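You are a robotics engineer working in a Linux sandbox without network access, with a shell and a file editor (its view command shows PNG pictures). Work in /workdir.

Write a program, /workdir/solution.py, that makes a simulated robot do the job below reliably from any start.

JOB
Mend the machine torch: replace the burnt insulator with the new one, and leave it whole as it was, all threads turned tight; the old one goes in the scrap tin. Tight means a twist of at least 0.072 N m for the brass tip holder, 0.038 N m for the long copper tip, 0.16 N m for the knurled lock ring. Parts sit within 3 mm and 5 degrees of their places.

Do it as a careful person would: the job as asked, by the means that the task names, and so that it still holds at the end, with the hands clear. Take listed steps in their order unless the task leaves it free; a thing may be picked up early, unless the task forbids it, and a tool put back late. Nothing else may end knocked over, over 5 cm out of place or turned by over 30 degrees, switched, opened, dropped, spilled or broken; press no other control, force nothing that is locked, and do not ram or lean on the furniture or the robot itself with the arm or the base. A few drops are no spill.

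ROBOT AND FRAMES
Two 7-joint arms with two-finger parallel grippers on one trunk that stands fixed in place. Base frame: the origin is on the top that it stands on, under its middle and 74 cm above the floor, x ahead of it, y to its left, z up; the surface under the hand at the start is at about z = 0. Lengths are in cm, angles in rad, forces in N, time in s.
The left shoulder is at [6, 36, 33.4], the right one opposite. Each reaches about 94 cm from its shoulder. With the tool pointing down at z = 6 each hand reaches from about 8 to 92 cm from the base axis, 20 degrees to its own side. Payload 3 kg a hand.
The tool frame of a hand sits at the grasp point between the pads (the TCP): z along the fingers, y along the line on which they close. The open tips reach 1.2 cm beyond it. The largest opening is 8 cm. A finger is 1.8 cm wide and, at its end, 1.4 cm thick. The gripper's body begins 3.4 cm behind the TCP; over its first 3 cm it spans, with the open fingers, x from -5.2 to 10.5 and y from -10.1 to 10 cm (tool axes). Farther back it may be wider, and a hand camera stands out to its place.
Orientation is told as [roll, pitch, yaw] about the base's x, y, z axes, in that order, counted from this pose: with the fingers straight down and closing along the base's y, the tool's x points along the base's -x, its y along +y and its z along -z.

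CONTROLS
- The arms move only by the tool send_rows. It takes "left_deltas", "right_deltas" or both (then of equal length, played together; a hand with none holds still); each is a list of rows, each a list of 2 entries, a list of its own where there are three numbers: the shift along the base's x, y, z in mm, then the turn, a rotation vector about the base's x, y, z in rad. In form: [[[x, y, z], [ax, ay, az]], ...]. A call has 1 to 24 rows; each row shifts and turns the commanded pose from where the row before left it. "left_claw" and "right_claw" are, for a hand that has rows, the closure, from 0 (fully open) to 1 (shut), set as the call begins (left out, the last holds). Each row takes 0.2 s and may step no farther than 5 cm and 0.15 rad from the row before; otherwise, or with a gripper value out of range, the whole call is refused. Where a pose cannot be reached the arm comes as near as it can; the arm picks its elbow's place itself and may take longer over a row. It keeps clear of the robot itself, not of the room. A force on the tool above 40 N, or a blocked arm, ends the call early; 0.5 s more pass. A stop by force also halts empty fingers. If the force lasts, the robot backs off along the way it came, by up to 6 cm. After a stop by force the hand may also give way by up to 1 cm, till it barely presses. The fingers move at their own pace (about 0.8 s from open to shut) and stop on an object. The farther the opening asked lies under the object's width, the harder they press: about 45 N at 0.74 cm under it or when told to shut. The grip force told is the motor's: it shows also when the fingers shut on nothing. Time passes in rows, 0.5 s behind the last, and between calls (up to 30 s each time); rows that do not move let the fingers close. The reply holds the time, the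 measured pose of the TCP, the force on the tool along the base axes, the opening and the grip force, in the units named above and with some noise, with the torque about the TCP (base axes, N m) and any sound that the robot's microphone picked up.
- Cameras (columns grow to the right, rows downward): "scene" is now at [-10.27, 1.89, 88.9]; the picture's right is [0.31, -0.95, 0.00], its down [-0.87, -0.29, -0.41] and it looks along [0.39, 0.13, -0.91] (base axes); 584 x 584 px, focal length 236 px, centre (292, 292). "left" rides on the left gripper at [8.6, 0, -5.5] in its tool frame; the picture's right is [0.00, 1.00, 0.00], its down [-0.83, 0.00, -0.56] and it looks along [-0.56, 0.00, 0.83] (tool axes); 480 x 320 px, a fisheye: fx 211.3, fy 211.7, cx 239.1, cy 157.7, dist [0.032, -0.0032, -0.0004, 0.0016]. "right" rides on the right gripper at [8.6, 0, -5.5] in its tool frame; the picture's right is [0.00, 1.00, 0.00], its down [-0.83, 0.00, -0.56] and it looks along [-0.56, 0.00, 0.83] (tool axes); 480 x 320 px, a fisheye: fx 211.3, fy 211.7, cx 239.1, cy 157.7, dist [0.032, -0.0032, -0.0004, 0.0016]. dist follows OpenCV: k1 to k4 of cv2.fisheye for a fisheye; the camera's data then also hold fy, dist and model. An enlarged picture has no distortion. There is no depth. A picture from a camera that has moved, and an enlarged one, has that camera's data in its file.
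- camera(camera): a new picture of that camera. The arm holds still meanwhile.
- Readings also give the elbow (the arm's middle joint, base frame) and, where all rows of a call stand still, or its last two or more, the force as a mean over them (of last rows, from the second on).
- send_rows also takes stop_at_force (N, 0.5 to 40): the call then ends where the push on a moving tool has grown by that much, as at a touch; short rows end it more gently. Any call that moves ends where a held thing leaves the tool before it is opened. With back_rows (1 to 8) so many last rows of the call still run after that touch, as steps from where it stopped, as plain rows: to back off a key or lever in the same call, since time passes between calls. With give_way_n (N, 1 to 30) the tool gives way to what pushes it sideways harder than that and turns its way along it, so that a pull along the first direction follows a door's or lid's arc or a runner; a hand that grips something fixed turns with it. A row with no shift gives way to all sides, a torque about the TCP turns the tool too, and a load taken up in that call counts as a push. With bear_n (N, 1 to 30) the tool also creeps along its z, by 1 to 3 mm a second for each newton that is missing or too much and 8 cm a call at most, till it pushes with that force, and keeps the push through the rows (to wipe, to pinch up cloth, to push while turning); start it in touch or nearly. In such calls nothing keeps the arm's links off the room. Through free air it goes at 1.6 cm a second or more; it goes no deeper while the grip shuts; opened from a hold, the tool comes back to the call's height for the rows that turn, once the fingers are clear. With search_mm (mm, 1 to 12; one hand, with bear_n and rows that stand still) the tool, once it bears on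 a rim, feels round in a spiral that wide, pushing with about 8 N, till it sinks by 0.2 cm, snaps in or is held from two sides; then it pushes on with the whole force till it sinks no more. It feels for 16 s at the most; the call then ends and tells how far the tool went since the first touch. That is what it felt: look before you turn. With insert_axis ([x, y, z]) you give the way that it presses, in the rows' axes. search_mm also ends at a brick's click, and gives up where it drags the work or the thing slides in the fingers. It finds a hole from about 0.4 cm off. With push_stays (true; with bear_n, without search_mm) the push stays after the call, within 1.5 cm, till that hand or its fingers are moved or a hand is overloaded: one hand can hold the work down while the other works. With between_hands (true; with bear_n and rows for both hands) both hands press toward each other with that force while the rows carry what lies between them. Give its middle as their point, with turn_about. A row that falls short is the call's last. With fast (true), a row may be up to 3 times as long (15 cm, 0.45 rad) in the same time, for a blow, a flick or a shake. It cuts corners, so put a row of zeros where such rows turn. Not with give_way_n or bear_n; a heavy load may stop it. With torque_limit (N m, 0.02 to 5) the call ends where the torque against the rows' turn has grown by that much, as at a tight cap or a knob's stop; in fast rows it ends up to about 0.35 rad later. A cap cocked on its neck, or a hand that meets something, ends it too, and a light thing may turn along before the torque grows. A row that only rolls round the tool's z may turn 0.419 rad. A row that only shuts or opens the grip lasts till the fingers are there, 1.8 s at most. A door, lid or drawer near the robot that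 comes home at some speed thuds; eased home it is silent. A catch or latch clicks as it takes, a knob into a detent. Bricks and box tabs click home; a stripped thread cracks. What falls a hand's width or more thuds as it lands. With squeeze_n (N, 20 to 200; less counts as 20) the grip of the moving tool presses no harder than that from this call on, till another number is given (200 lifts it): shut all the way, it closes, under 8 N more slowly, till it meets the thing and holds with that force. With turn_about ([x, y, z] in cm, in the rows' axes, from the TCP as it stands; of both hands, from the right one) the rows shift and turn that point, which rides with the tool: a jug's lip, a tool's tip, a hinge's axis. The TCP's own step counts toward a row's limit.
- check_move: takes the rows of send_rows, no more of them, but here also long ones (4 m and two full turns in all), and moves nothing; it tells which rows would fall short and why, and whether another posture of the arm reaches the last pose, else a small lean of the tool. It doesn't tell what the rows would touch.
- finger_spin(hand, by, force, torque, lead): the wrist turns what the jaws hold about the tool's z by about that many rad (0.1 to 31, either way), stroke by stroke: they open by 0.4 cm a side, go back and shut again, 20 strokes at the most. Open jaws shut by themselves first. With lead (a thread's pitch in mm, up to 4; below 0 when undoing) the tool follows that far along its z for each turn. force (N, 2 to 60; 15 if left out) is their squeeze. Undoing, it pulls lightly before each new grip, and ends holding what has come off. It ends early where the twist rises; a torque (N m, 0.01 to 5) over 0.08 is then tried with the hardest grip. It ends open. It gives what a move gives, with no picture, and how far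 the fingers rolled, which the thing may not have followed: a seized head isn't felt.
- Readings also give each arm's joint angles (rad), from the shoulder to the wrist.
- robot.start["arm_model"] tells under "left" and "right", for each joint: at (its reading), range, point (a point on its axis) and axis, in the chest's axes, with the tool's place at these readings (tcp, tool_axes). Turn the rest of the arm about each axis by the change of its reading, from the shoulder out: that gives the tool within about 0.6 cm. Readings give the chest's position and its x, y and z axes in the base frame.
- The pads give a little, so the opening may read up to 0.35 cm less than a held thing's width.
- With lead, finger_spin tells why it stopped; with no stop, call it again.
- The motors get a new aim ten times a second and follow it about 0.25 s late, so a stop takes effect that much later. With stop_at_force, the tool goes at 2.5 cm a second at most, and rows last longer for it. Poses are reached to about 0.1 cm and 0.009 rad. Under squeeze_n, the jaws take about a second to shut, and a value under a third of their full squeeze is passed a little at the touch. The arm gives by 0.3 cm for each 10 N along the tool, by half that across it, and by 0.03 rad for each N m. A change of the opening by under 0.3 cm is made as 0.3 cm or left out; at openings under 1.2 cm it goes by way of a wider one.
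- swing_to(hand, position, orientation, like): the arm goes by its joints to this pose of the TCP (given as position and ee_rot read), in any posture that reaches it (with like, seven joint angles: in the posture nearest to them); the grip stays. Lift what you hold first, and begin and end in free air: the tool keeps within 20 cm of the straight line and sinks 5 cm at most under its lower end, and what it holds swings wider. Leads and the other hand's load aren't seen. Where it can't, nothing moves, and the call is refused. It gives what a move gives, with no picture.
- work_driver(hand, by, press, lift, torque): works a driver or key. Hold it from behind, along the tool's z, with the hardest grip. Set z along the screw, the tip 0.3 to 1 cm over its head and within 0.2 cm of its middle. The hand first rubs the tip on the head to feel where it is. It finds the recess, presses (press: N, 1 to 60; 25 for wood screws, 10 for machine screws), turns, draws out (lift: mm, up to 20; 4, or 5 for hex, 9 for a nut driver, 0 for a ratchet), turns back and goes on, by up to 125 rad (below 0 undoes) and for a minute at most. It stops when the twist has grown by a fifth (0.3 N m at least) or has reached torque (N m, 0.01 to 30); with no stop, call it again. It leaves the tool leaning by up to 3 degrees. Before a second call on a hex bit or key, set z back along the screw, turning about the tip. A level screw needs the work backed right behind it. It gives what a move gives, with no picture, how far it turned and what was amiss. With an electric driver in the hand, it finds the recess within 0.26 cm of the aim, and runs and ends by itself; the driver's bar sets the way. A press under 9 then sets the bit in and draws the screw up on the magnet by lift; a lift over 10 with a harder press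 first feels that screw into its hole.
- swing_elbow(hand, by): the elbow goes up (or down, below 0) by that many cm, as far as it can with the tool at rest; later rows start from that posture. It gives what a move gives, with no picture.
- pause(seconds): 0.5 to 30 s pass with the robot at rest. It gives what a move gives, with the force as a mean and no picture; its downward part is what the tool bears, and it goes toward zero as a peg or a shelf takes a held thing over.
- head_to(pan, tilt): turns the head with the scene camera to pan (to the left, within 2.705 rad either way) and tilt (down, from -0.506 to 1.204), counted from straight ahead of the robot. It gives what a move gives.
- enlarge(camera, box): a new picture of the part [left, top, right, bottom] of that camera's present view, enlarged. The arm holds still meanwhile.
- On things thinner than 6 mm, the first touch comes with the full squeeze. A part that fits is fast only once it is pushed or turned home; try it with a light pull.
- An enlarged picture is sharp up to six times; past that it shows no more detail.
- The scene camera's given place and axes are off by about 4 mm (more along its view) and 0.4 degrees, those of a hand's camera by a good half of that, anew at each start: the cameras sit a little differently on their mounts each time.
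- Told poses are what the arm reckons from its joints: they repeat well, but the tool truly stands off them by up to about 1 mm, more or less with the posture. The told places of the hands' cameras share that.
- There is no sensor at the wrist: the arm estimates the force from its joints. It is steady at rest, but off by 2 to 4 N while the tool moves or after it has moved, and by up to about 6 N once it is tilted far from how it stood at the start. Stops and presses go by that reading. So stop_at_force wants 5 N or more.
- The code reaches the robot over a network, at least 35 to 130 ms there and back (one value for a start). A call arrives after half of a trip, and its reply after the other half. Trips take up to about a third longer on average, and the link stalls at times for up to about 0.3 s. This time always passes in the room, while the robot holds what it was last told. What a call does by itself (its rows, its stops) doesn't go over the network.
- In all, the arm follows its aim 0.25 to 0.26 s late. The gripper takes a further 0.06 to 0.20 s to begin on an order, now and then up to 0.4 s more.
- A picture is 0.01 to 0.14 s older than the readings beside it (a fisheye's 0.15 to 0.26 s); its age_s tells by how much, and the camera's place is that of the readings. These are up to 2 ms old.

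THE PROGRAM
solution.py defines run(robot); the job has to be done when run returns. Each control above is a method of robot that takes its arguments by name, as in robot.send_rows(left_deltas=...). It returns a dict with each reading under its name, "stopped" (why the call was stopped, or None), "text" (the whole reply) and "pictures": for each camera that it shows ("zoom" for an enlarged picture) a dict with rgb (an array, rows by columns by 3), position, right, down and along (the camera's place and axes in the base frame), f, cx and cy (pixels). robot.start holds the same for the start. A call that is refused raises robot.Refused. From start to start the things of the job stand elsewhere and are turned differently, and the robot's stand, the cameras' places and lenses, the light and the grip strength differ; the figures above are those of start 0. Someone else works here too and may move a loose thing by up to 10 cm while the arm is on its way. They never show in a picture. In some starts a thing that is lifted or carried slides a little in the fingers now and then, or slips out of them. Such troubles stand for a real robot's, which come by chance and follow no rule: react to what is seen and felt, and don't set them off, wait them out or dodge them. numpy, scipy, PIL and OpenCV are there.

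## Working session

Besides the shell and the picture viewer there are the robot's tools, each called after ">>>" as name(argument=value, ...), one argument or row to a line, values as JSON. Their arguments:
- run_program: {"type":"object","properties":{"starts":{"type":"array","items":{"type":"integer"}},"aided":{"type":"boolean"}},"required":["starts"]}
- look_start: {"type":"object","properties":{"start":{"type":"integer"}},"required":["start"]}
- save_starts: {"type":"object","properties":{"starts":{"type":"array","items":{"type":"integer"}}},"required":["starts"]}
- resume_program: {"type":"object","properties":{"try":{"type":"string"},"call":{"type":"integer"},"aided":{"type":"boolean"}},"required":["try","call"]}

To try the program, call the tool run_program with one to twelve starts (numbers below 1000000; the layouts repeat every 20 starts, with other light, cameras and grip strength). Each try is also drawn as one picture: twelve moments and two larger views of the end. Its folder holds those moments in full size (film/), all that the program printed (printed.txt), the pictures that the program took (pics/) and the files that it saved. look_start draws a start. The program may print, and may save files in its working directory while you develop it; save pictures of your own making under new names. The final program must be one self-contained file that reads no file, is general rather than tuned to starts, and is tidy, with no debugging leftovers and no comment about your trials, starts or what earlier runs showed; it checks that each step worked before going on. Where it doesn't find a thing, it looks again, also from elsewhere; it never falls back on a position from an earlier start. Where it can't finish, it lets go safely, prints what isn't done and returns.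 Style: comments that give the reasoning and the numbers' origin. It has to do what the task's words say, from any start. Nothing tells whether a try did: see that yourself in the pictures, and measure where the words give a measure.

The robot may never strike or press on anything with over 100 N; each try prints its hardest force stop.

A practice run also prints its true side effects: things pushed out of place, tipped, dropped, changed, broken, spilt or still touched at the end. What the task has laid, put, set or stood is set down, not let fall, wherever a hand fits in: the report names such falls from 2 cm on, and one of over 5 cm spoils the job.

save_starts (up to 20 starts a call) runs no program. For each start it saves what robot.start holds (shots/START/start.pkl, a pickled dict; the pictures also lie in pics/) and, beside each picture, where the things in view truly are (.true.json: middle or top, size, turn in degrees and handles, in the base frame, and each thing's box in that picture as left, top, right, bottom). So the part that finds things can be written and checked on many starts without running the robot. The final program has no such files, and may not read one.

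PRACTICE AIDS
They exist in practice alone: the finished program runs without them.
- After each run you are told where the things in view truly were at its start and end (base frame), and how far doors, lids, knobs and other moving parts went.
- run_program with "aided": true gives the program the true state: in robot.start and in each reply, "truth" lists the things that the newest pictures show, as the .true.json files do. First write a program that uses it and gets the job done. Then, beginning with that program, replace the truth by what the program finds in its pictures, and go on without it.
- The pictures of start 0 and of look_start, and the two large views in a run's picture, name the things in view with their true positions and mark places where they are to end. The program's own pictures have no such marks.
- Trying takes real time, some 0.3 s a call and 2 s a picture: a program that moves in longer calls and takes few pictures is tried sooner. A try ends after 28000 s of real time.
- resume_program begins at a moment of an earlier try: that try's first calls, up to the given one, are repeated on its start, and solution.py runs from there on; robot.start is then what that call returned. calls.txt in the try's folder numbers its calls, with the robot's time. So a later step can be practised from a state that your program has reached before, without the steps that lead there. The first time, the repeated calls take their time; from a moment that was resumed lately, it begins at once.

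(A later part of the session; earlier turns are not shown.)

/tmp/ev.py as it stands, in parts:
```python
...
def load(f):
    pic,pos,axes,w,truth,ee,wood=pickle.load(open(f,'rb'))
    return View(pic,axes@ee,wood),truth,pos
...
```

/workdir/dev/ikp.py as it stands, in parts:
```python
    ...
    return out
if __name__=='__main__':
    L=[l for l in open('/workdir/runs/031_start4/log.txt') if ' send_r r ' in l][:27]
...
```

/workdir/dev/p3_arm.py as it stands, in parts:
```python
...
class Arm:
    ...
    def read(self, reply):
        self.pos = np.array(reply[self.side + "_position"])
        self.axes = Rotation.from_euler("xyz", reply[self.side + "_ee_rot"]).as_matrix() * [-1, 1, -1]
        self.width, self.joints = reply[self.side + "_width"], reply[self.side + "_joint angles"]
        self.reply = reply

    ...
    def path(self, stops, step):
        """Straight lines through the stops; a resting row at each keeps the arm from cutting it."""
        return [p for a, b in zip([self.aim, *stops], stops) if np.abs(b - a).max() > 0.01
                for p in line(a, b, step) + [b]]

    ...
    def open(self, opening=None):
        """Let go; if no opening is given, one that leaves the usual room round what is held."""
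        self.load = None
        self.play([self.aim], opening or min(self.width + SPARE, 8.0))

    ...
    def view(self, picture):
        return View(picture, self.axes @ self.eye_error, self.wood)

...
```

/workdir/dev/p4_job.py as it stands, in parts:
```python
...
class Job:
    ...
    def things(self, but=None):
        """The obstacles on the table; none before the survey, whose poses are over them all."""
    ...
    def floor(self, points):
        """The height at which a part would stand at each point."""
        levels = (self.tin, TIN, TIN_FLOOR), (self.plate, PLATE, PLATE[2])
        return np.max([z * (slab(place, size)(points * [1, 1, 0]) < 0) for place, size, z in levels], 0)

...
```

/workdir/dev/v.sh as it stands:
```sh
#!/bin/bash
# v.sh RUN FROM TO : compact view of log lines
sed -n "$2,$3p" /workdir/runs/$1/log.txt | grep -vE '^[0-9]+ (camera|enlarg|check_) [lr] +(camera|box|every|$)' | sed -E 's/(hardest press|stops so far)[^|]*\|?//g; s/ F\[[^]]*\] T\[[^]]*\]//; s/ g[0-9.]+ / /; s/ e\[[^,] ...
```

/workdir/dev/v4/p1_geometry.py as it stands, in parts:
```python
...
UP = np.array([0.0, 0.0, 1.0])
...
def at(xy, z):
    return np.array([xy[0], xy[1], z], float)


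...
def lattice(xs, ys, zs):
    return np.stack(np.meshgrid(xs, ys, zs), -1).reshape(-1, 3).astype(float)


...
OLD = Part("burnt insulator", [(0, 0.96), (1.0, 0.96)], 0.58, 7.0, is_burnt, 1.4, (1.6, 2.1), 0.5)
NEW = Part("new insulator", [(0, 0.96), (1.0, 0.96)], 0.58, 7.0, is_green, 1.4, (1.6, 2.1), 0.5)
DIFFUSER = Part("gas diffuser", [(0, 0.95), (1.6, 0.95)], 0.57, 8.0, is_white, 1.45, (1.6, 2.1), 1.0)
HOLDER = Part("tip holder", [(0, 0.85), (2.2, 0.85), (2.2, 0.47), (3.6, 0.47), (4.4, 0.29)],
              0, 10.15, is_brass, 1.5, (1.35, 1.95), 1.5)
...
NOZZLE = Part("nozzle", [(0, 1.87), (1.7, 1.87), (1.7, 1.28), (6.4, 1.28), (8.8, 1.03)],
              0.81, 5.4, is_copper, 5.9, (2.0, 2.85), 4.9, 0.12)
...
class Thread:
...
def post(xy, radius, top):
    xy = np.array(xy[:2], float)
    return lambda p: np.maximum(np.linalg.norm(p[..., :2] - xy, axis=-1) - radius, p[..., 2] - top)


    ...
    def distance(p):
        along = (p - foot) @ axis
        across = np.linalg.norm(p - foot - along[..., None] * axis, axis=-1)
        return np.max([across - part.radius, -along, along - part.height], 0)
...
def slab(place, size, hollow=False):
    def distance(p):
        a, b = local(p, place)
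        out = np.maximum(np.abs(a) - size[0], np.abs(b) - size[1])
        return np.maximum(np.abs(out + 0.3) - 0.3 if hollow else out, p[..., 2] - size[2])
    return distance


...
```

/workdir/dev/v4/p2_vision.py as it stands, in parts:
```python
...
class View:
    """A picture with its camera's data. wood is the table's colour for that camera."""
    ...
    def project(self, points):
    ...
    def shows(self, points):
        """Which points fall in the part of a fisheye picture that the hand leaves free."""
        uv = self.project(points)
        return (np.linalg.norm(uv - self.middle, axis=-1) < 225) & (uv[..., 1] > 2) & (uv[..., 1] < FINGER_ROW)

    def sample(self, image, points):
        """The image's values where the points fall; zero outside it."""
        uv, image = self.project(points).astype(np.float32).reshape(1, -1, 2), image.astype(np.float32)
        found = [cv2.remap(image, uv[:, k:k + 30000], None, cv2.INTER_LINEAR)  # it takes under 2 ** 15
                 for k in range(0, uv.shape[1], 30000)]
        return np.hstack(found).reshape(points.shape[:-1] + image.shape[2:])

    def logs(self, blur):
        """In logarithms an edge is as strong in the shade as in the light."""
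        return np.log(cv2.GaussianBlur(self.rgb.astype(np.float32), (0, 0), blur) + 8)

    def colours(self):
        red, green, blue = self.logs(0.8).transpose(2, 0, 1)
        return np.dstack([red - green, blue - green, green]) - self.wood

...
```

```bash
cd /workdir && cp -r dev/p?_*.py /tmp/ && mkdir -p dev/v5 && cp dev/p?_*.py dev/v5/ && python - <<'P'
import pickle,glob,numpy as np
for s in range(20):
    d=pickle.load(open(f'shots/{s}/start.pkl','rb'))
    print(s,np.round(d['right_position']),np.round(d['right_joint angles'],1),np.round(d['right_elbow']),'|',np.round(d['left_position']),np.round(d['left_joint angles'],1))
P
ls runs | grep 033; W=170 dev/v.sh 033_start44 1 30
```

```text
0 [ 62. -30.  32.] [ 0.1  0.   0.   2.  -0.   1.   0.1] [ 16. -35.  65.] | [62. 28. 32.] [ 0.1  0.1  0.1  2.  -0.   1.1  0.1]
1 [ 54. -39.  35.] [-0.1 -0.2 -0.   2.3 -0.   1.1 -0.1] [  8. -36.  66.] | [48.  4. 38.] [ 0.6 -0.1  0.1  2.   0.   1.2  0.6]
2 [ 48. -41.  38.] [-0.1 -0.4 -0.   2.4 -0.   1.2 -0.1] [  1. -36.  66.] | [56.  7. 35.] [ 0.5  0.1  0.1  1.9 -0.   1.1  0.5]
3 [ 49. -29.  32.] [ 0.1 -0.3  0.1  2.5  0.   1.   0.1] [  3. -36.  66.] | [48.  7. 41.] [ 0.5 -0.2  0.1  2.   0.   1.2  0.6]
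4 [55. -8. 34.] [ 0.4  0.1  0.1  2.  -0.   1.1  0.5] [ 15. -31.  64.] | [47. 42. 32.] [-0.1 -0.4  0.   2.5  0.   1.  -0.1]
5 [ 57. -35.  33.] [ 0.  -0.1  0.   2.2  0.   1.   0. ] [ 11. -36.  66.] | [53. 17. 33.] [ 0.3 -0.1  0.1  2.2  0.   1.   0.4]
6 [ 41. -42.  38.] [-0.1 -0.6 -0.   2.6 -0.   1.2 -0.2] [ -6. -34.  64.] | [48.  7. 37.] [ 0.2 -0.1  0.4  2.1  0.1  1.1  0.6]
7 [ 53. -27.  32.] [ 0.1 -0.2  0.1  2.3  0.   1.   0.2] [  8. -35.  66.] | [57. 26. 38.] [ 0.1 -0.1  0.1  2.1  0.   1.2  0.2]
8 [ 60. -11.  41.] [ 0.4  0.1  0.1  1.7 -0.   1.3  0.4] [ 16. -32.  64.] | [59. 36. 33.] [ 0.  -0.   0.   2.1  0.   1.1  0. ]
9 [ 52. -25.  32.] [ 0.1 -0.2  0.1  2.3  0.   1.   0.2] [  8. -35.  66.] | [62. 24. 36.] [ 0.1  0.1  0.1  1.9 -0.   1.2  0.2]
10 [ 53. -20.  32.] [ 0.2 -0.1  0.1  2.3  0.   1.   0.3] [  9. -34.  66.] | [50. 26. 35.] [ 0.1 -0.3  0.1  2.3  0.   1.1  0.2]
11 [ 62. -30.  33.] [ 0.1  0.   0.   2.  -0.   1.1  0.1] [ 16. -35.  65.] | [60. 18. 32.] [ 0.2  0.1  0.1  2.  -0.   1.1  0.3]
12 [ 49. -28.  36.] [ 0.1 -0.4  0.1  2.4  0.   1.1  0.2] [  2. -36.  66.] | [62. 30. 35.] [ 0.   0.   0.1  2.  -0.   1.1  0.1]
13 [ 55. -31.  36.] [ 0.  -0.2  0.1  2.2  0.   1.1  0.1] [  8. -35.  66.] | [64. 21. 40.] [ 0.2  0.1  0.1  1.7 -0.   1.3  0.3]
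14 [ 43. -28.  40.] [ 0.1 -0.6  0.1  2.4  0.1  1.3  0.2] [ -4. -36.  65.] | [60. 14. 38.] [ 0.3  0.1  0.1  1.9 -0.   1.2  0.4]
15 [ 57. -38.  42.] [-0.  -0.2 -0.   2.   0.   1.3 -0. ] [  9. -36.  66.] | [56.  8. 33.] [ 0.4  0.1  0.1  2.  -0.   1.1  0.5]
16 [ 44. -35.  41.] [ 0.1 -0.6 -0.   2.4 -0.   1.3  0. ] [ -4. -37.  65.] | [48.  5. 39.] [ 0.6 -0.1  0.1  2.   0.   1.2  0.6]
17 [ 51. -34.  38.] [ 0.  -0.3  0.   2.3  0.   1.2  0. ] [  4. -36.  66.] | [62. 13. 34.] [ 0.3  0.2  0.1  1.8 -0.   1.2  0.4]
18 [56. -7. 34.] [ 0.4  0.1  0.1  1.9 -0.   1.1  0.5] [ 16. -31.  64.] | [52. 31. 41.] [ 0.  -0.3  0.1  2.2  0.   1.3  0.1]
19 [ 59. -18.  40.] [ 0.2 -0.   0.1  1.9  0.   1.2  0.3] [ 14. -33.  65.] | [50. 28. 42.] [ 0.1 -0.4  0.1  2.2  0.   1.3  0.2]
033_start24
033_start28
033_start31
033_start32
033_start33
033_start35
033_start36
033_start38
033_start39
033_start40
033_start44
033_start48
# >> insist survey None
# >> survey None
2 l t1.6 p[54.03,42.0,37.94] (0.002 0.0) w8.0 E[7,37,66] Q[-0.1,-0.2,-0.1,2.2,-0.0,1.2,-0.1] 
# >> lift_elbow
4 swing_ r t2.5 p[48.3,-4.74,36.07] (-0.002 0.002) w8.0 E[12,-34,66] Q[1.2,-0.1,-0.6,2.1,-0.1,1.1,0.7] ELB
# WALL [48.3,-4.74,36.07,0.0,-0.0] [24.0,-2.0,36.0,-0.0,0.0] -45.7 -44.0
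# WALL [48.3,-4.74,36.07,0.0,-0.0] [24.0,-2.0,36.0,-0.0,0.0] -45.7 -44.0
# WALL [48.3,-4.74,36.07,0.0,-0.0] [24.0,-2.0,36.0,0.0,-0.0] -45.7 -44.0
# WALL [48.3,-4.74,36.07,0.0,-0.0] [24.0,-2.0,36.0,-0.0,0.0] -45.7 -44.0
# >> lift_elbow
9 swing_ r t3.7 p[48.29,-4.74,36.08] (-0.002 0.002) w8.0 E[12,-34,66] Q[1.2,-0.1,-0.6,2.1,-0.1,1.1,0.7] ELB
# >> lift_elbow
11 swing_ r t4.6 p[48.29,-4.74,36.08] (-0.002 0.002) w8.0 E[12,-34,66] Q[1.2,-0.1,-0.6,2.1,-0.1,1.1,0.7] ELB
13 r t7.0 p[23.98,14.05,36.06] (-0.002 0.002) w8.0 E[8,-30,66] Q[1.4,-0.1,-0.2,2.1,-0.0,1.1,1.2] 
# WALL [24.0,14.0,36.0,-0.0,0.0] [24.0,0.0,36.0,3.6,0.0] -45.9 -44.0
# WALL [24.0,14.0,36.0,-0.0,0.0] [24.0,0.0,36.0,3.6,0.0] -44.2 -44.0
# WALL [24.0,14.0,36.0,-0.0,0.0] [24.0,0.0,36.0,3.6,0.0] -47.6 -44.0
```

```bash
cd /workdir && for s in 28 40 48 24; do echo == $s; grep -n 'SLIP\|>> search\|>> insist' runs/033_start$s/log.txt | tail -14 | cut -c1-90 | tr '\n' ';'; echo; done; cat dev/pk.py
```

```text
== 28
324:# >> search tip;382:# >> insist take_off gas;400:# SLIP gas diffuser [34.5  4.  15.   0.5  0. ];425:# >> search gas;434:# >> insist scrap burnt;455:# SLIP burnt insulator [36.2 23.1 11.   2.   0. ];478:# >> search burnt;538:# >> search burnt;661:# >> search burnt;792:# >> search burnt;917:# >> search burnt;1046:# >> search burnt;1170:# >> search burnt;1273:# >> insist <lambda> None;
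== 40
185:# >> insist take_off tip;243:# SLIP tip holder [32.8  9.5 17.  -1.  -0. ];270:# >> search tip;289:# >> insist take_off gas;316:# >> insist scrap burnt;336:# SLIP burnt insulator [37.9 25.6  9.7 -0.1  0. ];364:# >> search burnt;512:# >> search burnt;630:# >> search burnt;748:# >> search burnt;868:# >> search burnt;994:# >> search burnt;1116:# >> search burnt;1215:# >> insist <lambda> None;
== 48
368:# >> search tip;389:# >> insist take_off gas;406:# SLIP gas diffuser [21.  -1.   9.2  0.1  0. ];431:# >> search gas;443:# >> insist scrap burnt;461:# SLIP burnt insulator [32.  8. 15.  1.  0.];483:# >> search burnt;611:# >> search burnt;743:# >> search burnt;875:# >> search burnt;1009:# >> search burnt;1156:# >> search burnt;1286:# >> search burnt;1393:# >> insist <lambda> None;
== 24
145:# >> insist take_off nozzle;161:# SLIP nozzle [31.2 -3.2 27.   0.6  0. ];184:# >> search nozzle;192:# >> insist <lambda> None;205:# >> insist take_off tip;270:# SLIP tip holder [30.9  8.3 15.   3.7  0. ];297:# >> search tip;394:# >> search tip;485:# >> search tip;577:# >> search tip;677:# >> search tip;776:# >> search tip;871:# >> search tip;943:# >> insist <lambda> None;
import sys,glob,pickle
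from PIL import Image, ImageDraw
# pk.py out cols size glob...
out,cols,sz=sys.argv[1],int(sys.argv[2]),int(sys.argv[3]); fs=[f for g in sys.argv[4:] for f in sorted(glob.glob(g))]
ims=[Image.fromarray(pickle.load(open(f,'rb'))[0]['rgb']) for f in fs]
ims=[i.resize((sz,int(i.height*sz/i.width)),Image.LANCZOS) for i in ims]; h=max(i.height for i in ims)
W=Image.new('RGB',(sz*cols,h*((len(ims)+cols-1)//cols)))
for k,(i,f) in enumerate(zip(ims,fs)):
    ImageDraw.Draw(i).text((3,3),f.split('start')[-1][:-4],fill=(255,255,0)); W.paste(i,((k%cols)*sz,(k//cols)*h))
W.save(out)
```

```bash
cd /workdir && for a in "28 478 538" "40 364 440" "48 483 560"; do set -- $a; echo == $1; sed -n "$2,$3p" runs/033_start$1/log.txt | grep -E 'camera|fit_up' | sed -E 's/ (tip|noz|ring|dif|hol|new|leaf|mug)\[[^]]*\] y[-0-9]* t[0-9]*//g; s/# fit_upright V burnt //; s/ A -> / /; s/,\[0.0,0.0,1.0\]//; s/camera=.*(left|right)//' | cut -c1-70 | tr '\n' ';'; echo; grep -o 'old\[[^]]*\] y[-0-9]* t[0-9]*' runs/033_start$1/log.txt | tail -1;  grep -o 'tin\[[^]]*\]' runs/033_start$1/log.txt | tail -1; done
```

```text
== 28
344 camera r   ;345 enlarg r  box=[0, 25, 80, 105]  ;# fit_upright burnt [15.6,-53.6,0.0] 1.53 (0.09,[14.88,-55.16,0.0]);346 enlarg r  box=[19, 12, 99, 92]  ;# fit_upright burnt [14.4,-43.6,0.0] 1.53 (0.04,[12.8,-42.24,0.0]);347 enlarg r  box=[2, 23, 82, 103]  ;# fit_upright burnt [15.6,-50.4,0.0] 1.53 (0.04,[15.52,-50.23,0.0]);352 camera r   ;353 enlarg r  box=[9, 11, 89, 91]  ;# fit_upright burnt [13.6,-30.8,0.0] 1.53 (0.03,[13.33,-30.34,0.0]);354 enlarg r  box=[6, 22, 86, 102]  ;# fit_upright burnt [16.0,-32.8,0.0] 1.53 (0.02,[14.62,-34.4,0.0]);355 enlarg r  box=[0, 42, 80, 122]  ;# fit_upright burnt [20.0,-39.6,0.0] 1.53 (0.02,[18.92,-37.95,0.0]);367 enlarg r  box=[197, 123, 278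, 204]  ;370 enlarg r  box=[200, 125, 280, 205]  ;373 enlarg r  box=[201, 124, 281, 204]  ;
old[36.2,23.0,0.9] y-33 t0
tin[36.0,23.0,1.5]
== 40
266 camera l   ;267 enlarg l  box=[125, 88, 205, 168]  ;# fit_upright burnt [35.6,-14.4,0.0] 1.53 (0.03,[34.51,-14.56,0.0]);268 enlarg l  box=[239, 72, 319, 152]  ;# fit_upright burnt [32.0,10.4,0.0] 1.53 (0.14,[33.52,10.88,0.0]);269 enlarg l  box=[123, 75, 203, 155]  ;# fit_upright burnt [32.4,-14.4,0.0] 1.53 (0.07,[33.35,-14.63,0.0]);274 camera l   ;275 enlarg l  box=[21, 8, 101, 88]  ;# fit_upright burnt [13.6,-54.0,0.0] 1.53 (0.02,[13.84,-53.34,0.0]);276 enlarg l  box=[386, 9, 466, 89]  ;# fit_upright burnt [13.2,29.6,0.0] 1.53 (0.08,[11.74,28.81,0.0]);277 enlarg l  box=[362, 1, 442, 81]  ;# fit_upright burnt [13.2,21.2,0.0] 1.53 (0.06,[14.58,22.21,0.0]);282 camera l   ;283 enlarg l  box=[123, 131, 203, 211]  ;# fit_upright burnt [11.2,28.0,0.0] 1.53 (0.06,[11.44,28.8,0.0]);284 enlarg l  box=[399, 17, 479, 97]  ;# fit_upright burnt [11.2,-48.4,0.0] 1.53 (0.09,[9.41,-47.94,0.0]);285 enlarg l  box=[384, 18, 464, 98]  ;# fit_upright burnt [12.4,-42.8,0.0] 1.53 (0.16,[11.8,-41.38,0.0]);292 camera r   ;293 enlarg r  box=[12, 13, 92, 93]  ;# fit_upright burnt [14.0,-45.6,0.0] 1.53 (0.03,[14.91,-45.57,0.0]);294 enlarg r  box=[4, 16, 84, 96]  ;# fit_upright burnt [14.0,-48.8,0.0] 1.53 (0.04,[14.51,-48.19,0.0]);295 enlarg r  box=[21, 12, 101, 92]  ;# fit_upright burnt [14.4,-42.4,0.0] 1.53 (0.11,[12.6,-40.99,0.0]);299 camera r   ;300 enlarg r  box=[15, 5, 95, 85]  ;# fit_upright burnt [12.4,-28.0,0.0] 1.53 (0.02,[11.01,-28.67,0.0]);301 enlarg r  box=[6, 18, 86, 98]  ;# fit_upright burnt [14.8,-32.0,0.0] 1.53 (0.01,[16.3,-32.64,0.0]);302 enlarg r  box=[0, 21, 80, 101]  ;# fit_upright burnt [14.8,-35.2,0.0] 1.53 (0.04,[14.02,-36.7,0.0]);
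old[38.0,25.7,0.9] y-39 t0
== 48
344 camera r   ;345 enlarg r  box=[0, 16, 80, 96]  ;# fit_upright burnt [14.0,-50.0,0.0] 1.53 (0.04,[13.59,-48.49,0.0]);346 enlarg r  box=[9, 16, 89, 96]  ;# fit_upright burnt [14.8,-46.8,0.0] 1.53 (0.04,[15.19,-47.3,0.0]);347 enlarg r  box=[16, 10, 96, 90]  ;# fit_upright burnt [14.0,-43.6,0.0] 1.53 (0.06,[12.4,-42.19,0.0]);351 camera r   ;352 enlarg r  box=[0, 20, 80, 100]  ;# fit_upright burnt [14.8,-34.8,0.0] 1.53 (0.03,[14.38,-34.67,0.0]);353 enlarg r  box=[4, 13, 84, 93]  ;# fit_upright burnt [13.6,-32.0,0.0] 1.53 (0.02,[12.43,-32.56,0.0]);354 enlarg r  box=[0, 30, 80, 110]  ;# fit_upright burnt [16.8,-37.6,0.0] 1.53 (0.01,[16.24,-37.66,0.0]);361 camera r   ;362 enlarg r  box=[309, 138, 389, 218]  ;# fit_upright burnt [14.0,-38.8,0.0] 1.53 (0.06,[12.96,-39.94,0.0]);363 enlarg r  box=[341, 149, 421, 229]  ;# fit_upright burnt [15.6,-53.6,0.0] 1.53 (0.08,[16.27,-54.6,0.0]);364 enlarg r  box=[324, 163, 404, 243]  ;# fit_upright burnt [8.8,-52.0,0.0] 1.53 (0.04,[7.92,-51.22,0.0]);371 camera l   ;372 enlarg l  box=[17, 12, 97, 92]  ;# fit_upright burnt [14.4,-39.6,0.0] 1.53 (0.10,[13.43,-39.36,0.0]);373 enlarg l  box=[5, 14, 85, 94]  ;# fit_upright burnt [14.0,-44.0,0.0] 1.53 (0.04,[12.54,-43.51,0.0]);374 enlarg l  box=[0, 19, 80, 99]  ;# fit_upright burnt [14.4,-47.2,0.0] 1.53 (0.03,[14.02,-48.06,0.0]);379 camera l   ;380 enlarg l  box=[362, 0, 442, 80]  ;# fit_upright burnt [12.8,21.2,0.0] 1.53 (0.07,[13.22,20.16,0.0]);381 enlarg l  box=[385, 9, 465, 89]  ;# fit_upright burnt [13.2,29.2,0.0] 1.53 (0.04,[13.71,30.61,0.0]);382 enlarg l  box=[77, 0, 157, 80]  ;# fit_upright burnt [14.4,-38.0,0.0] 1.53 (0.07,[14.34,-37.31,0.0]);
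old[33.0,12.0,1.3] y-74 t0
```

```bash
cd /workdir && python dev/pk.py /tmp/m.png 3 480 runs/033_start28/v344.pkl runs/033_start28/v352.pkl runs/033_start40/v266.pkl runs/033_start40/v274.pkl runs/033_start40/v282.pkl runs/033_start40/v292.pkl runs/033_start48/v344.pkl runs/033_start48/v351.pkl runs/033_start48/v361.pkl
```

```text
(no output)
```

View /tmp/m.png

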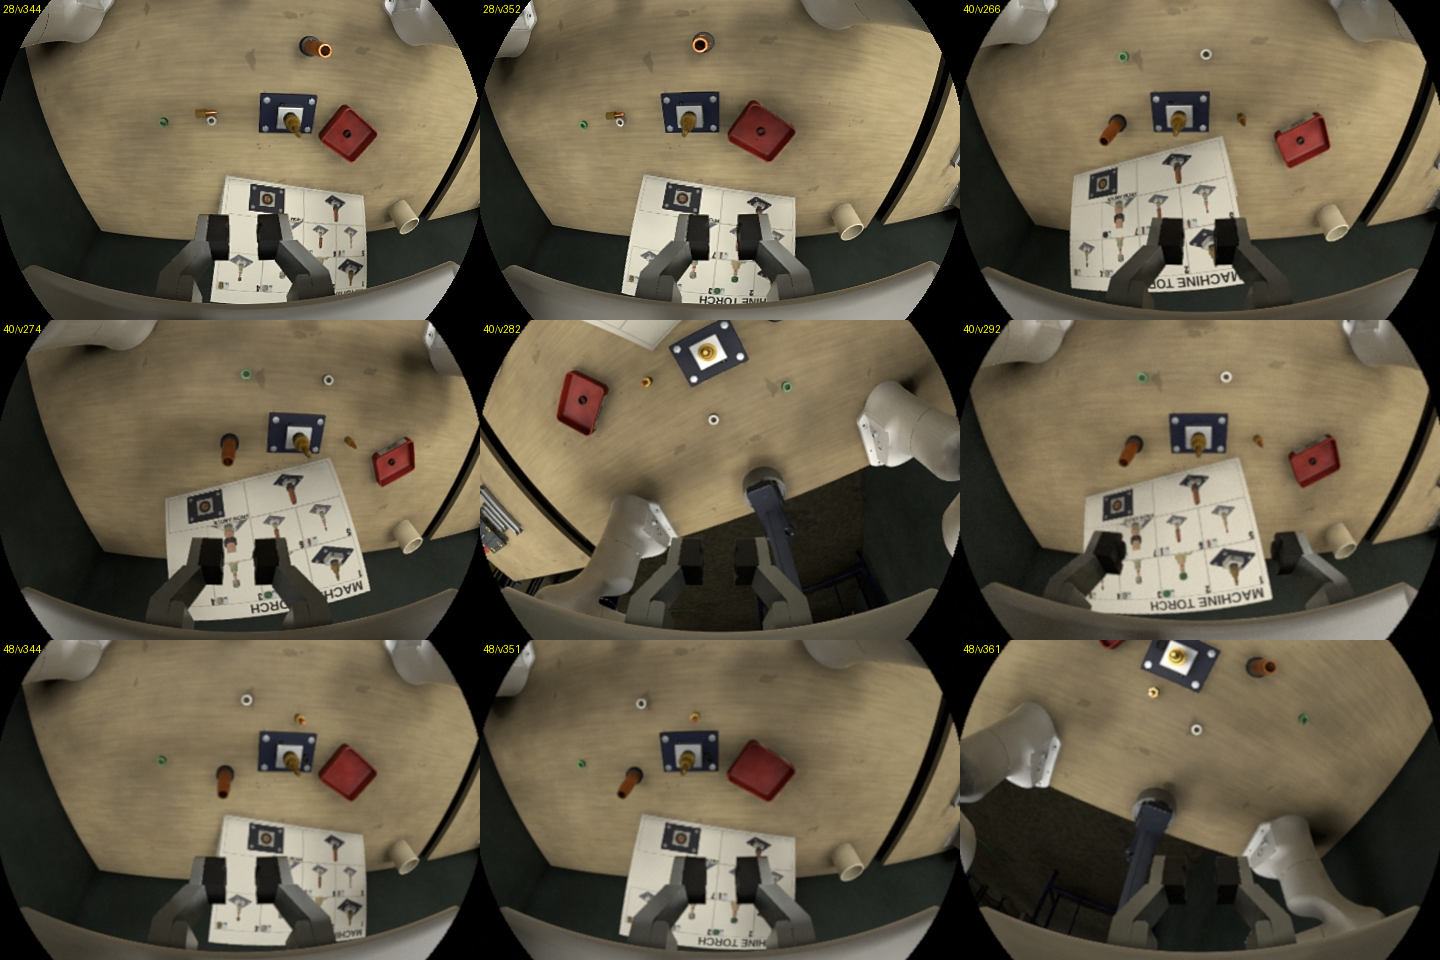

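```bash
cd /workdir && cat > dev/ld.py <<'P'
# load the current sources as a module namespace + helper to load pkl views
import pickle,glob,numpy as np
G={}
exec('\n\n'.join(open(f'/workdir/dev/{n}.py').read() for n in ('p1_geometry','p2_vision','p3_arm','p4_job')),G)
globals().update({k:v for k,v in G.items() if not k.startswith('__')})
def load(f):
    pic,pos,axes,width,truth,ee,wood=pickle.load(open(f,'rb'))
    return View(pic,axes@ee,wood),truth,pos,axes
P
cat > /tmp/c.py <<'P'
import sys; sys.path.insert(0,'/workdir/dev')
from ld import *
from PIL import Image
ims=[]
for f,c in (('28/v344',(36.2,23,.9)),('28/v352',(36.2,23,.9)),('40/v266',(38,25.7,.9)),('40/v282',(38,25.7,.9)),('48/v344',(33,12,1.3)),('48/v351',(33,12,1.3))):
    v,t,_,_=load(f'/workdir/runs/033_start{f}.pkl'); c=np.array(c); C=v.colours()
    a=np.linspace(0,6.28,16,endpoint=False); ring=np.c_[np.cos(a),np.sin(a),0*a]
    print(f,[np.median(v.sample(C,c+ring*r+[0,0,dz]),0).round(2).tolist() for r,dz in((0.0,0.5),(0.75,.5),(2,-.4))])
    u=v.project(c).astype(int); ims.append(cv2.resize(v.rgb[u[1]-25:u[1]+25,u[0]-25:u[0]+25],(220,220),interpolation=cv2.INTER_CUBIC))
Image.fromarray(np.hstack(ims)).save('/tmp/m.png')
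P
python /tmp/c.py | sed -E 's/([0-9]\.[0-9]{2})[0-9]+/\1/g'
```

```text
28/v344 [[0.56, 0.10, -1.99], [0.55, 0.15, -1.15], [0.74, 0.14, -0.95]]
28/v352 [[0.50, 0.11, -1.39], [0.5, 0.11, -1.26], [0.68, 0.14, -1.07]]
40/v266 [[0.49, 0.10, -1.35], [0.51, 0.14, -0.97], [0.69, 0.15, -0.72]]
40/v282 [[0.43, 0.09, -1.63], [0.43, 0.17, -0.93], [0.56, 0.17, -0.63]]
48/v344 [[-0.03, 0.34, -1.42], [-0.05, 0.30, -1.08], [-0.07, 0.25, -0.33]]
48/v351 [[-0.12, 0.44, -1.62], [-0.05, 0.31, -1.5], [-0.11, 0.28, -0.85]]
```

View /tmp/m.png

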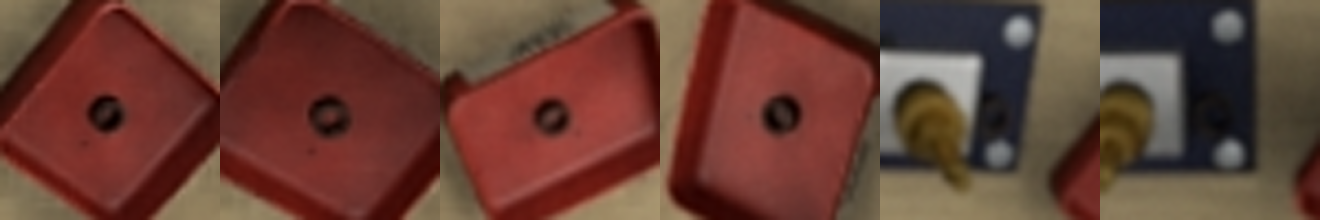

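```bash
cd /workdir && grep -m3 '# locate' runs/033_start28/log.txt | cut -c1-200; cat > /tmp/sp.py <<'P'
import sys,re; sys.path.insert(0,'/workdir/dev')
from ld import *
PARTS=dict(old=OLD,new=NEW,dif=DIFFUSER,hol=HOLDER,noz=NOZZLE)
def cases():
  for run in sorted(glob.glob('/workdir/runs/033*')+glob.glob('/workdir/runs/027*')):
    L=open(run+'/log.txt').read()
    loc=[np.array(eval(m)) for m in re.findall(r'# locate .*-> \((\[[^]]*\])',L)[:3]]
    if len(loc)<3: continue
    seen=set()
    for n in re.findall(r'^(\d+) camera',L,re.M):
        f=f'{run}/v{int(n):03d}.pkl'
        try: v,t,pos,axes=load(f)
        except Exception as e: continue
        if pos[2]<33 or np.isscalar(v.wood): continue
        key=(tuple(pos.round()),round(axes[0,0]),str([np.round(t[k]['centre']) for k in PARTS if k in t]))
        if key in seen: continue
        seen.add(key); yield f,v,t,loc
def job(t,loc,but):
    j=Job.__new__(Job); j.leaflet,j.plate,j.tin=loc; j.torch=j.plate[:2]; j.places={}; j.on_torch=set()
    j.body=[post([0, 0], 5, 9), slab(np.zeros(3), (7.5, 3, 12)), post([-1, 0], 3, 99),post([3,36],11,40),post([3,-36],11,40)]
    extra=[]
    for k,p in PARTS.items():
        if k==but or k not in t: continue
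        c=np.array(t[k]['centre'])
        if np.linalg.norm(c[:2]-j.torch)<1.5: j.on_torch.add(p)
        elif t[k]['tilt']<20: j.places[p]=(at(c,0),UP)
        else: extra.append(post(c,p.height/2+.3,2*p.radius))
    return j,j.things()+j.body+extra
def spots2(view, part, points, things):
    mask = view.mask(part.colour).astype(np.float32)
    patches = cv2.GaussianBlur(mask, (0, 0), 2.5) - cv2.GaussianBlur(mask, (0, 0), 8)
    contrast = np.abs(view.logs(2.5)-view.logs(8)).max(2)
    scores = view.sample(patches*np.minimum(contrast/0.3,1), points) * view.shows(points)
    points = points[np.argsort(-scores)[:np.sum(scores > 0.02)]]
    rays = np.linspace(points, view.eye, 80)
    points = points[np.min([distance(rays) for distance in things], (0, 1)) > 0.3]
    while len(points):
        yield points[0]
        points = points[np.linalg.norm(points - points[0], axis=1) > 3]
if __name__=='__main__':
  import collections,itertools; R=collections.defaultdict(list)
  C=list(cases()); print(len(C))
  for f,v,t,loc in C[::2]:
    for k,p in PARTS.items():
        if k not in t: continue
        c=np.array(t[k]['centre']); j,things=job(t,loc,k)
        if np.linalg.norm(c[:2]-j.torch)<1.5 or c[2]>6 or not v.shows(c): continue
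        if np.min([d(np.linspace(c,v.eye,80)) for d in things])<0.3: continue
        pts=lattice(np.arange(-6,70,.4),np.arange(-56,56,.4),[0]); pts[:,2]=j.floor(pts)+p.height/2
        r=[]
        for fn in (spots,spots2):
            s=list(itertools.islice(fn(v,p,pts,things),6)); d=[np.linalg.norm((x-c)[:2])<1.2+p.height/3 for x in s]
            r.append(d.index(True) if any(d) else 9)
        R[k,float(j.floor(c))].append(r)
  for k,r in sorted(R.items()): r=np.array(r); print(k,len(r),[np.bincount(r[:,i],minlength=10)[[0,1,2,3,4,5,9]].tolist() for i in range(r.shape[1])])
P
time python /tmp/sp.py
```

```text
# locate is_white A A A -> ([52.92,14.82,-1.78],0.63)
# locate is_blue A A A -> ([31.82,7.92,0.0],0.79)
# locate is_red A A A -> ([36.08,22.92,1.02],0.87)
215
('dif', 0.0) 23 [[16, 2, 0, 1, 3, 1, 0], [2, 3, 3, 5, 5, 3, 2]]
('dif', 1.0) 2 [[0, 0, 0, 0, 0, 0, 2], [0, 0, 0, 0, 0, 0, 2]]
('hol', 0.0) 64 [[64, 0, 0, 0, 0, 0, 0], [64, 0, 0, 0, 0, 0, 0]]
('hol', 1.0) 3 [[3, 0, 0, 0, 0, 0, 0], [3, 0, 0, 0, 0, 0, 0]]
('new', 0.0) 86 [[86, 0, 0, 0, 0, 0, 0], [86, 0, 0, 0, 0, 0, 0]]
('noz', 0.0) 81 [[81, 0, 0, 0, 0, 0, 0], [81, 0, 0, 0, 0, 0, 0]]
('old', 0.0) 4 [[3, 0, 0, 0, 0, 0, 1], [3, 0, 0, 0, 0, 0, 1]]
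('old', 0.4) 32 [[0, 1, 5, 3, 3, 0, 20], [0, 8, 3, 3, 2, 1, 15]]
('old', 1.0) 1 [[0, 0, 0, 0, 0, 0, 1], [0, 0, 0, 0, 0, 0, 1]]
real	0m20.906s
user	0m19.639s
sys	0m1.204s
```

```bash
cd /workdir && sed -n "297,394p" runs/033_start24/log.txt | grep -E 'fit_' | sed -E 's/# fit_(up|fa)[a-z]* V tip holder/\1/; s/# fit_(up|fa)[a-z]* V tip/\1/; s/ A -> / /; s/,\[0.0,0.0,1.0\]//' | cut -c1-80 | head -20; grep -o 'hol\[[^]]*\] y[-0-9]* t[0-9]*' runs/033_start24/log.txt | tail -1; sed -n "297,330p" runs/033_start24/log.txt | grep -E 'enlarg|camera' | cut -c1-14 | tr '\n' ' '; echo; echo == 38; grep -n 'SLIP\|>> insist\|!! insist' runs/033_start38/log.txt | tail -5;  grep -n '!!' runs/033_start38/log.txt | tail -3; for k in old hol dif noz; do grep -o "$k\[[^]]*\] y[-0-9]* t[0-9]*" runs/033_start38/log.txt | tail -1; done; grep -E '# (fit_|grips)' runs/033_start38/log.txt | tail -22 | cut -c1-150
```

```text
# fit_upright tip [27.6,8.0,1.0] 2.67 (0.13,[28.14,8.48,1.0])
# fit_fallen tip [27.6,8.0,1.0] 2.67 (0.33,[29.51,8.83,1.85],[-0.99,-0.13,-0.0])
# fit_upright tip [27.6,8.8,1.0] 2.67 (0.25,[28.16,8.8,1.0])
# fit_fallen tip [27.6,8.8,1.0] 2.67 (0.34,[29.5,8.53,1.85],[-0.99,0.12,-0.0])
# fit_upright tip [28.0,8.4,1.0] 2.67 (0.16,[27.7,8.42,1.0])
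# fit_fallen tip [28.0,8.4,1.0] 2.67 (0.22,[29.45,8.73,1.85],[-1.0,-0.06,-0.0])
# fit_upright tip [27.6,8.0,1.0] 2.67 (0.19,[28.23,8.5,1.0])
# fit_fallen tip [27.6,8.0,1.0] 2.67 (0.31,[29.62,8.65,1.85],[-1.0,-0.04,-0.0])
# fit_upright tip [27.6,7.6,1.0] 2.67 (0.07,[28.58,7.92,1.0])
# fit_fallen tip [27.6,7.6,1.0] 2.67 (0.35,[29.38,8.9,1.85],[-0.96,-0.29,-0.0])
# fit_upright tip [28.0,8.4,1.0] 2.67 (0.08,[27.6,8.4,1.0])
# fit_fallen tip [28.0,8.4,1.0] 2.67 (0.21,[29.42,8.91,1.85],[-0.99,-0.16,-0.0])
hol[28.2,8.7,2.1] y69 t124
227 camera r c 228 enlarg r c 233 camera r c 234 enlarg r c 239 camera r c 240 enlarg r c 
== 38
328:# >> insist take_off gas
345:# SLIP gas diffuser [ 34.  -13.    9.2  -2.    0. ]
377:# >> insist scrap burnt
404:# SLIP burnt insulator [27.6  1.7 15.  -1.1  0. ]
867:# >> insist <lambda> None
801:# !! scrap Setback no hand can get at the burnt insulator
865:# !! move Setback no hand can get at the burnt insulator
866:# !! scrap Setback no hand can get at the burnt insulator
old[30.9,-8.0,0.9] y-131 t90
hol[31.0,-5.5,1.1] y156 t0
dif[33.9,-13.0,0.8] y-147 t0
noz[36.0,16.0,4.4] y-113 t0
# grips r burnt [30.94,-7.96,0.96] ((0.00,0.00)) 4.01 2.70 -> ()
# grips l burnt [30.94,-7.96,0.96] ((0.00,0.00)) 4.01 2.70 -> ()
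# grips r burnt [30.94,-7.96,0.96] ((0.00,0.00)) 7.15 2.70 -> ()
# grips l burnt [30.94,-7.96,0.96] ((0.00,0.00)) 7.15 2.70 -> ()
# grips r burnt [30.94,-7.96,0.96] ((0.00,0.00)) 2.44 None -> ()
# grips l burnt [30.94,-7.96,0.96] ((0.00,0.00)) 2.44 None -> ()
# grips r burnt [30.94,-7.96,0.96] ((0.00,0.44)) 5.58 None -> ()
# grips l burnt [30.94,-7.96,0.96] ((0.00,0.44)) 5.58 None -> ()
# grips r burnt [30.94,-7.96,0.96] ((0.00,0.44)) 4.01 2.70 -> ()
# grips l burnt [30.94,-7.96,0.96] ((0.00,0.44)) 4.01 2.70 -> ()
# grips r burnt [30.94,-7.96,0.96] ((0.00,0.44)) 7.15 2.70 -> ()
# grips l burnt [30.94,-7.96,0.96] ((0.00,0.44)) 7.15 2.70 -> ()
# grips r burnt [30.94,-7.96,0.96] ((0.00,0.44)) 2.44 None -> ()
# grips l burnt [30.94,-7.96,0.96] ((0.00,0.44)) 2.44 None -> ()
# grips r burnt [30.94,-7.96,0.96] ((0.00,-0.52)) 5.58 None -> ()
# grips l burnt [30.94,-7.96,0.96] ((0.00,-0.52)) 5.58 None -> ()
# grips r burnt [30.94,-7.96,0.96] ((0.00,-0.52)) 4.01 2.70 -> ()
# grips l burnt [30.94,-7.96,0.96] ((0.00,-0.52)) 4.01 2.70 -> ()
# grips r burnt [30.94,-7.96,0.96] ((0.00,-0.52)) 7.15 2.70 -> ()
# grips l burnt [30.94,-7.96,0.96] ((0.00,-0.52)) 7.15 2.70 -> ()
# grips r burnt [30.94,-7.96,0.96] ((0.00,-0.52)) 2.44 None -> ()
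# grips l burnt [30.94,-7.96,0.96] ((0.00,-0.52)) 2.44 None -> ()
```

```bash
cd /workdir && for s in 32 36 31; do echo == $s; grep -n 'SLIP\|>> insist' runs/033_start$s/log.txt | tail -4 | cut -c1-100;  n=$(grep -n SLIP runs/033_start$s/log.txt | tail -1 | cut -d: -f1); tail -n +$n runs/033_start$s/log.txt | grep -nE '^# (!!|>> (pick|park|move))' | head -16 | cut -c1-130; done
```

```text
== 32
440:# SLIP new insulator [28.1 -5.3 15.  -0.7  0. ]
591:# >> insist put_on gas
611:# SLIP gas diffuser [33.  -6.9 15.  -0.2  0. ]
1194:# >> insist <lambda> None
4:# !! put_on Setback the gas diffuser has slipped out of the fingers
99:# >> move gas l
108:# !! move Setback no hand can get at the gas diffuser
109:# !! put_on Setback no hand can get at the gas diffuser
199:# >> move gas l
208:# !! move Setback no hand can get at the gas diffuser
209:# !! put_on Setback no hand can get at the gas diffuser
258:# >> move gas l
267:# !! move Setback no hand can get at the gas diffuser
268:# !! put_on Setback no hand can get at the gas diffuser
314:# >> move gas l
323:# !! move Setback no hand can get at the gas diffuser
324:# !! put_on Setback no hand can get at the gas diffuser
372:# >> move gas l
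381:# !! move Setback no hand can get at the gas diffuser
382:# !! put_on Setback no hand can get at the gas diffuser
== 36
600:# SLIP new insulator [ 25.2 -22.6  15.   -0.2   0. ]
688:# >> insist put_on gas
731:# SLIP gas diffuser [ -1.  -11.9  16.4  -2.2   0.4]
761:# >> insist <lambda> None
4:# !! untwist Setback the gas diffuser has slipped out of the fingers
5:# !! grips Setback the gas diffuser has slipped out of the fingers
6:# !! park Setback the gas diffuser has slipped out of the fingers
7:# !! move Setback the gas diffuser has slipped out of the fingers
8:# !! put_on Setback the gas diffuser has slipped out of the fingers
12:# !! recover Setback the left arm did not get to [ -1. -12.  25.] (out of reach)
15:# !! recover Setback the left arm did not get to [ -1. -12.  25.] (out of reach)
18:# !! recover Setback the left arm did not get to [ -1. -12.  25.] (out of reach)
21:# !! recover Setback the left arm did not get to [ -1. -12.  25.] (out of reach)
24:# !! recover Setback the left arm did not get to [ -1. -12.  25.] (out of reach)
27:# !! recover Setback the left arm did not get to [ -1. -12.  25.] (out of reach)
30:# !! recover Setback the left arm did not get to [ -1. -12.  25.] (out of reach)
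35:# !! recover Setback the left arm did not get to [ -1. -12.  25.] (out of reach)
38:# !! recover Setback the left arm did not get to [ -1. -12.  25.] (out of reach)
41:# !! recover Setback the left arm did not get to [ -1. -12.  25.] (out of reach)
44:# !! recover Setback the left arm did not get to [ -1. -12.  25.] (out of reach)
== 31
936:# >> insist tighten_tip None
945:# >> insist put_on nozzle
965:# SLIP nozzle [44.1  5.9 19.2  0.1  0. ]
1154:# >> insist <lambda> None
4:# !! put_on Setback the nozzle has slipped out of the fingers
34:# >> move nozzle l
44:# >> pick r nozzle ([42.31,0.82,1.57,1.34,0.0]) None
54:# >> park r l ((0.00,0.00),(0.00,-0.52)) 1.87
72:# >> move nozzle l
79:# >> pick l nozzle ([44.0,5.73,1.64,-0.09,-0.52]) None
93:# >> park l l ((0.00,1.17)) 4.20
99:# !! untwist Setback the left arm finds no way out of its twist
100:# !! grips Setback the left arm finds no way out of its twist
101:# !! park Setback the left arm finds no way out of its twist
102:# !! move Setback the left arm finds no way out of its twist
103:# !! put_on Setback the left arm finds no way out of its twist
107:# >> park l l
111:# !! untwist Setback the left arm finds no way out of its twist
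112:# !! grips Setback the left arm finds no way out of its twist
113:# !! park Setback the left arm finds no way out of its twist
```

```bash
cd /workdir && grep -m1 '# locate' runs/033_start32/log.txt | cut -c1-100; grep -o "dif\[[^]]*\] y[-0-9]* t[0-9]*" runs/033_start32/log.txt | tail -1; grep -o "leaf\[[^]]*\] y[-0-9]* t[0-9]*" runs/033_start32/log.txt | tail -1; sed -n 700,718p runs/033_start32/log.txt | cut -c1-150; W=220 dev/v.sh 033_start31 1056 1064
```

```text
# locate is_white A A A -> ([46.0,-8.82,-1.85],0.79)
dif[45.2,-4.6,0.8] y137 t0
# fit_fallen gas [23.6,2.8,1.0] 1.73 A -> (0.25,[22.51,3.27,1.95],[1.0,0.01,-0.0])
483 enlarg r camera=right box=[142, 66, 222, 146]  
# fit_upright gas [30.0,2.8,1.0] 1.73 A -> (0.16,[29.98,3.39,1.0],[0.0,0.0,1.0])
# fit_fallen gas [30.0,2.8,1.0] 1.73 A -> (0.15,[30.29,2.59,1.95],[-0.18,0.98,-0.0])
484 enlarg r camera=right box=[122, 125, 202, 205]  
# fit_upright gas [45.2,-4.8,0.0] 1.73 A -> (0.62,[45.3,-4.5,0.0],[0.0,0.0,1.0])
# fit_fallen gas [45.2,-4.8,0.0] 1.73 A -> (0.32,[44.51,-3.88,0.95],[0.8,-0.6,-0.0])
# >> put_on gas
# grips l gas [45.3,-4.5,1.45] L(0.00,0.00) -> ()
# >> move gas l
# grips l gas [45.3,-4.5,1.45] ((0.00,0.00)) None None -> ()
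# grips r gas [45.3,-4.5,1.45] ((0.00,0.00)) None None -> ()
# grips l gas [45.3,-4.5,1.45] ((0.00,0.44)) None None -> ()
# grips r gas [45.3,-4.5,1.45] ((0.00,0.44)) None None -> ()
# grips l gas [45.3,-4.5,1.45] ((0.00,-0.52)) None None -> ()
# grips r gas [45.3,-4.5,1.45] ((0.00,-0.52)) None None -> ()
# grips l gas [45.3,-4.5,1.45] ((0.00,0.87)) None None -> ()
# grips r gas [45.3,-4.5,1.45] ((0.00,0.87)) None None -> ()
# !! move Setback no hand can get at the gas diffuser
726 l t1151.4 p[43.98,5.71,17.58] (-0.524 -0.096) w2.64 E[27,48,56] Q[-0.9,0.8,1.6,2.5,-1.7,1.0,1.8] noz[43.9,5.7,17.3] y68 t96 ring[47.8,5.4,17.6] y-94 t95
# >> park l l ((0.00,1.17)) 4.20
# >> lift_elbow
727 swing_ l t1153.0 p[43.99,5.71,17.59] (-0.524 -0.096) w2.64 E[17,35,64] Q[-0.8,0.2,1.4,2.5,-1.4,0.4,1.8] ELB
# >> untwist
728 l t1155.5 p[44.01,5.73,39.51] (-0.524 -0.096) w2.64 E[16,50,61] Q[-1.4,0.7,2.3,2.4,-1.1,1.1,1.3] noz[43.9,5.8,39.3] y68 t96 ring[47.9,5.4,39.5] y-94 t95
# ELBOW l err 2.5 margin inf 9
# !! untwist Setback the left arm finds no way out of its twist
# !! grips Setback the left arm finds no way out of its twist
```

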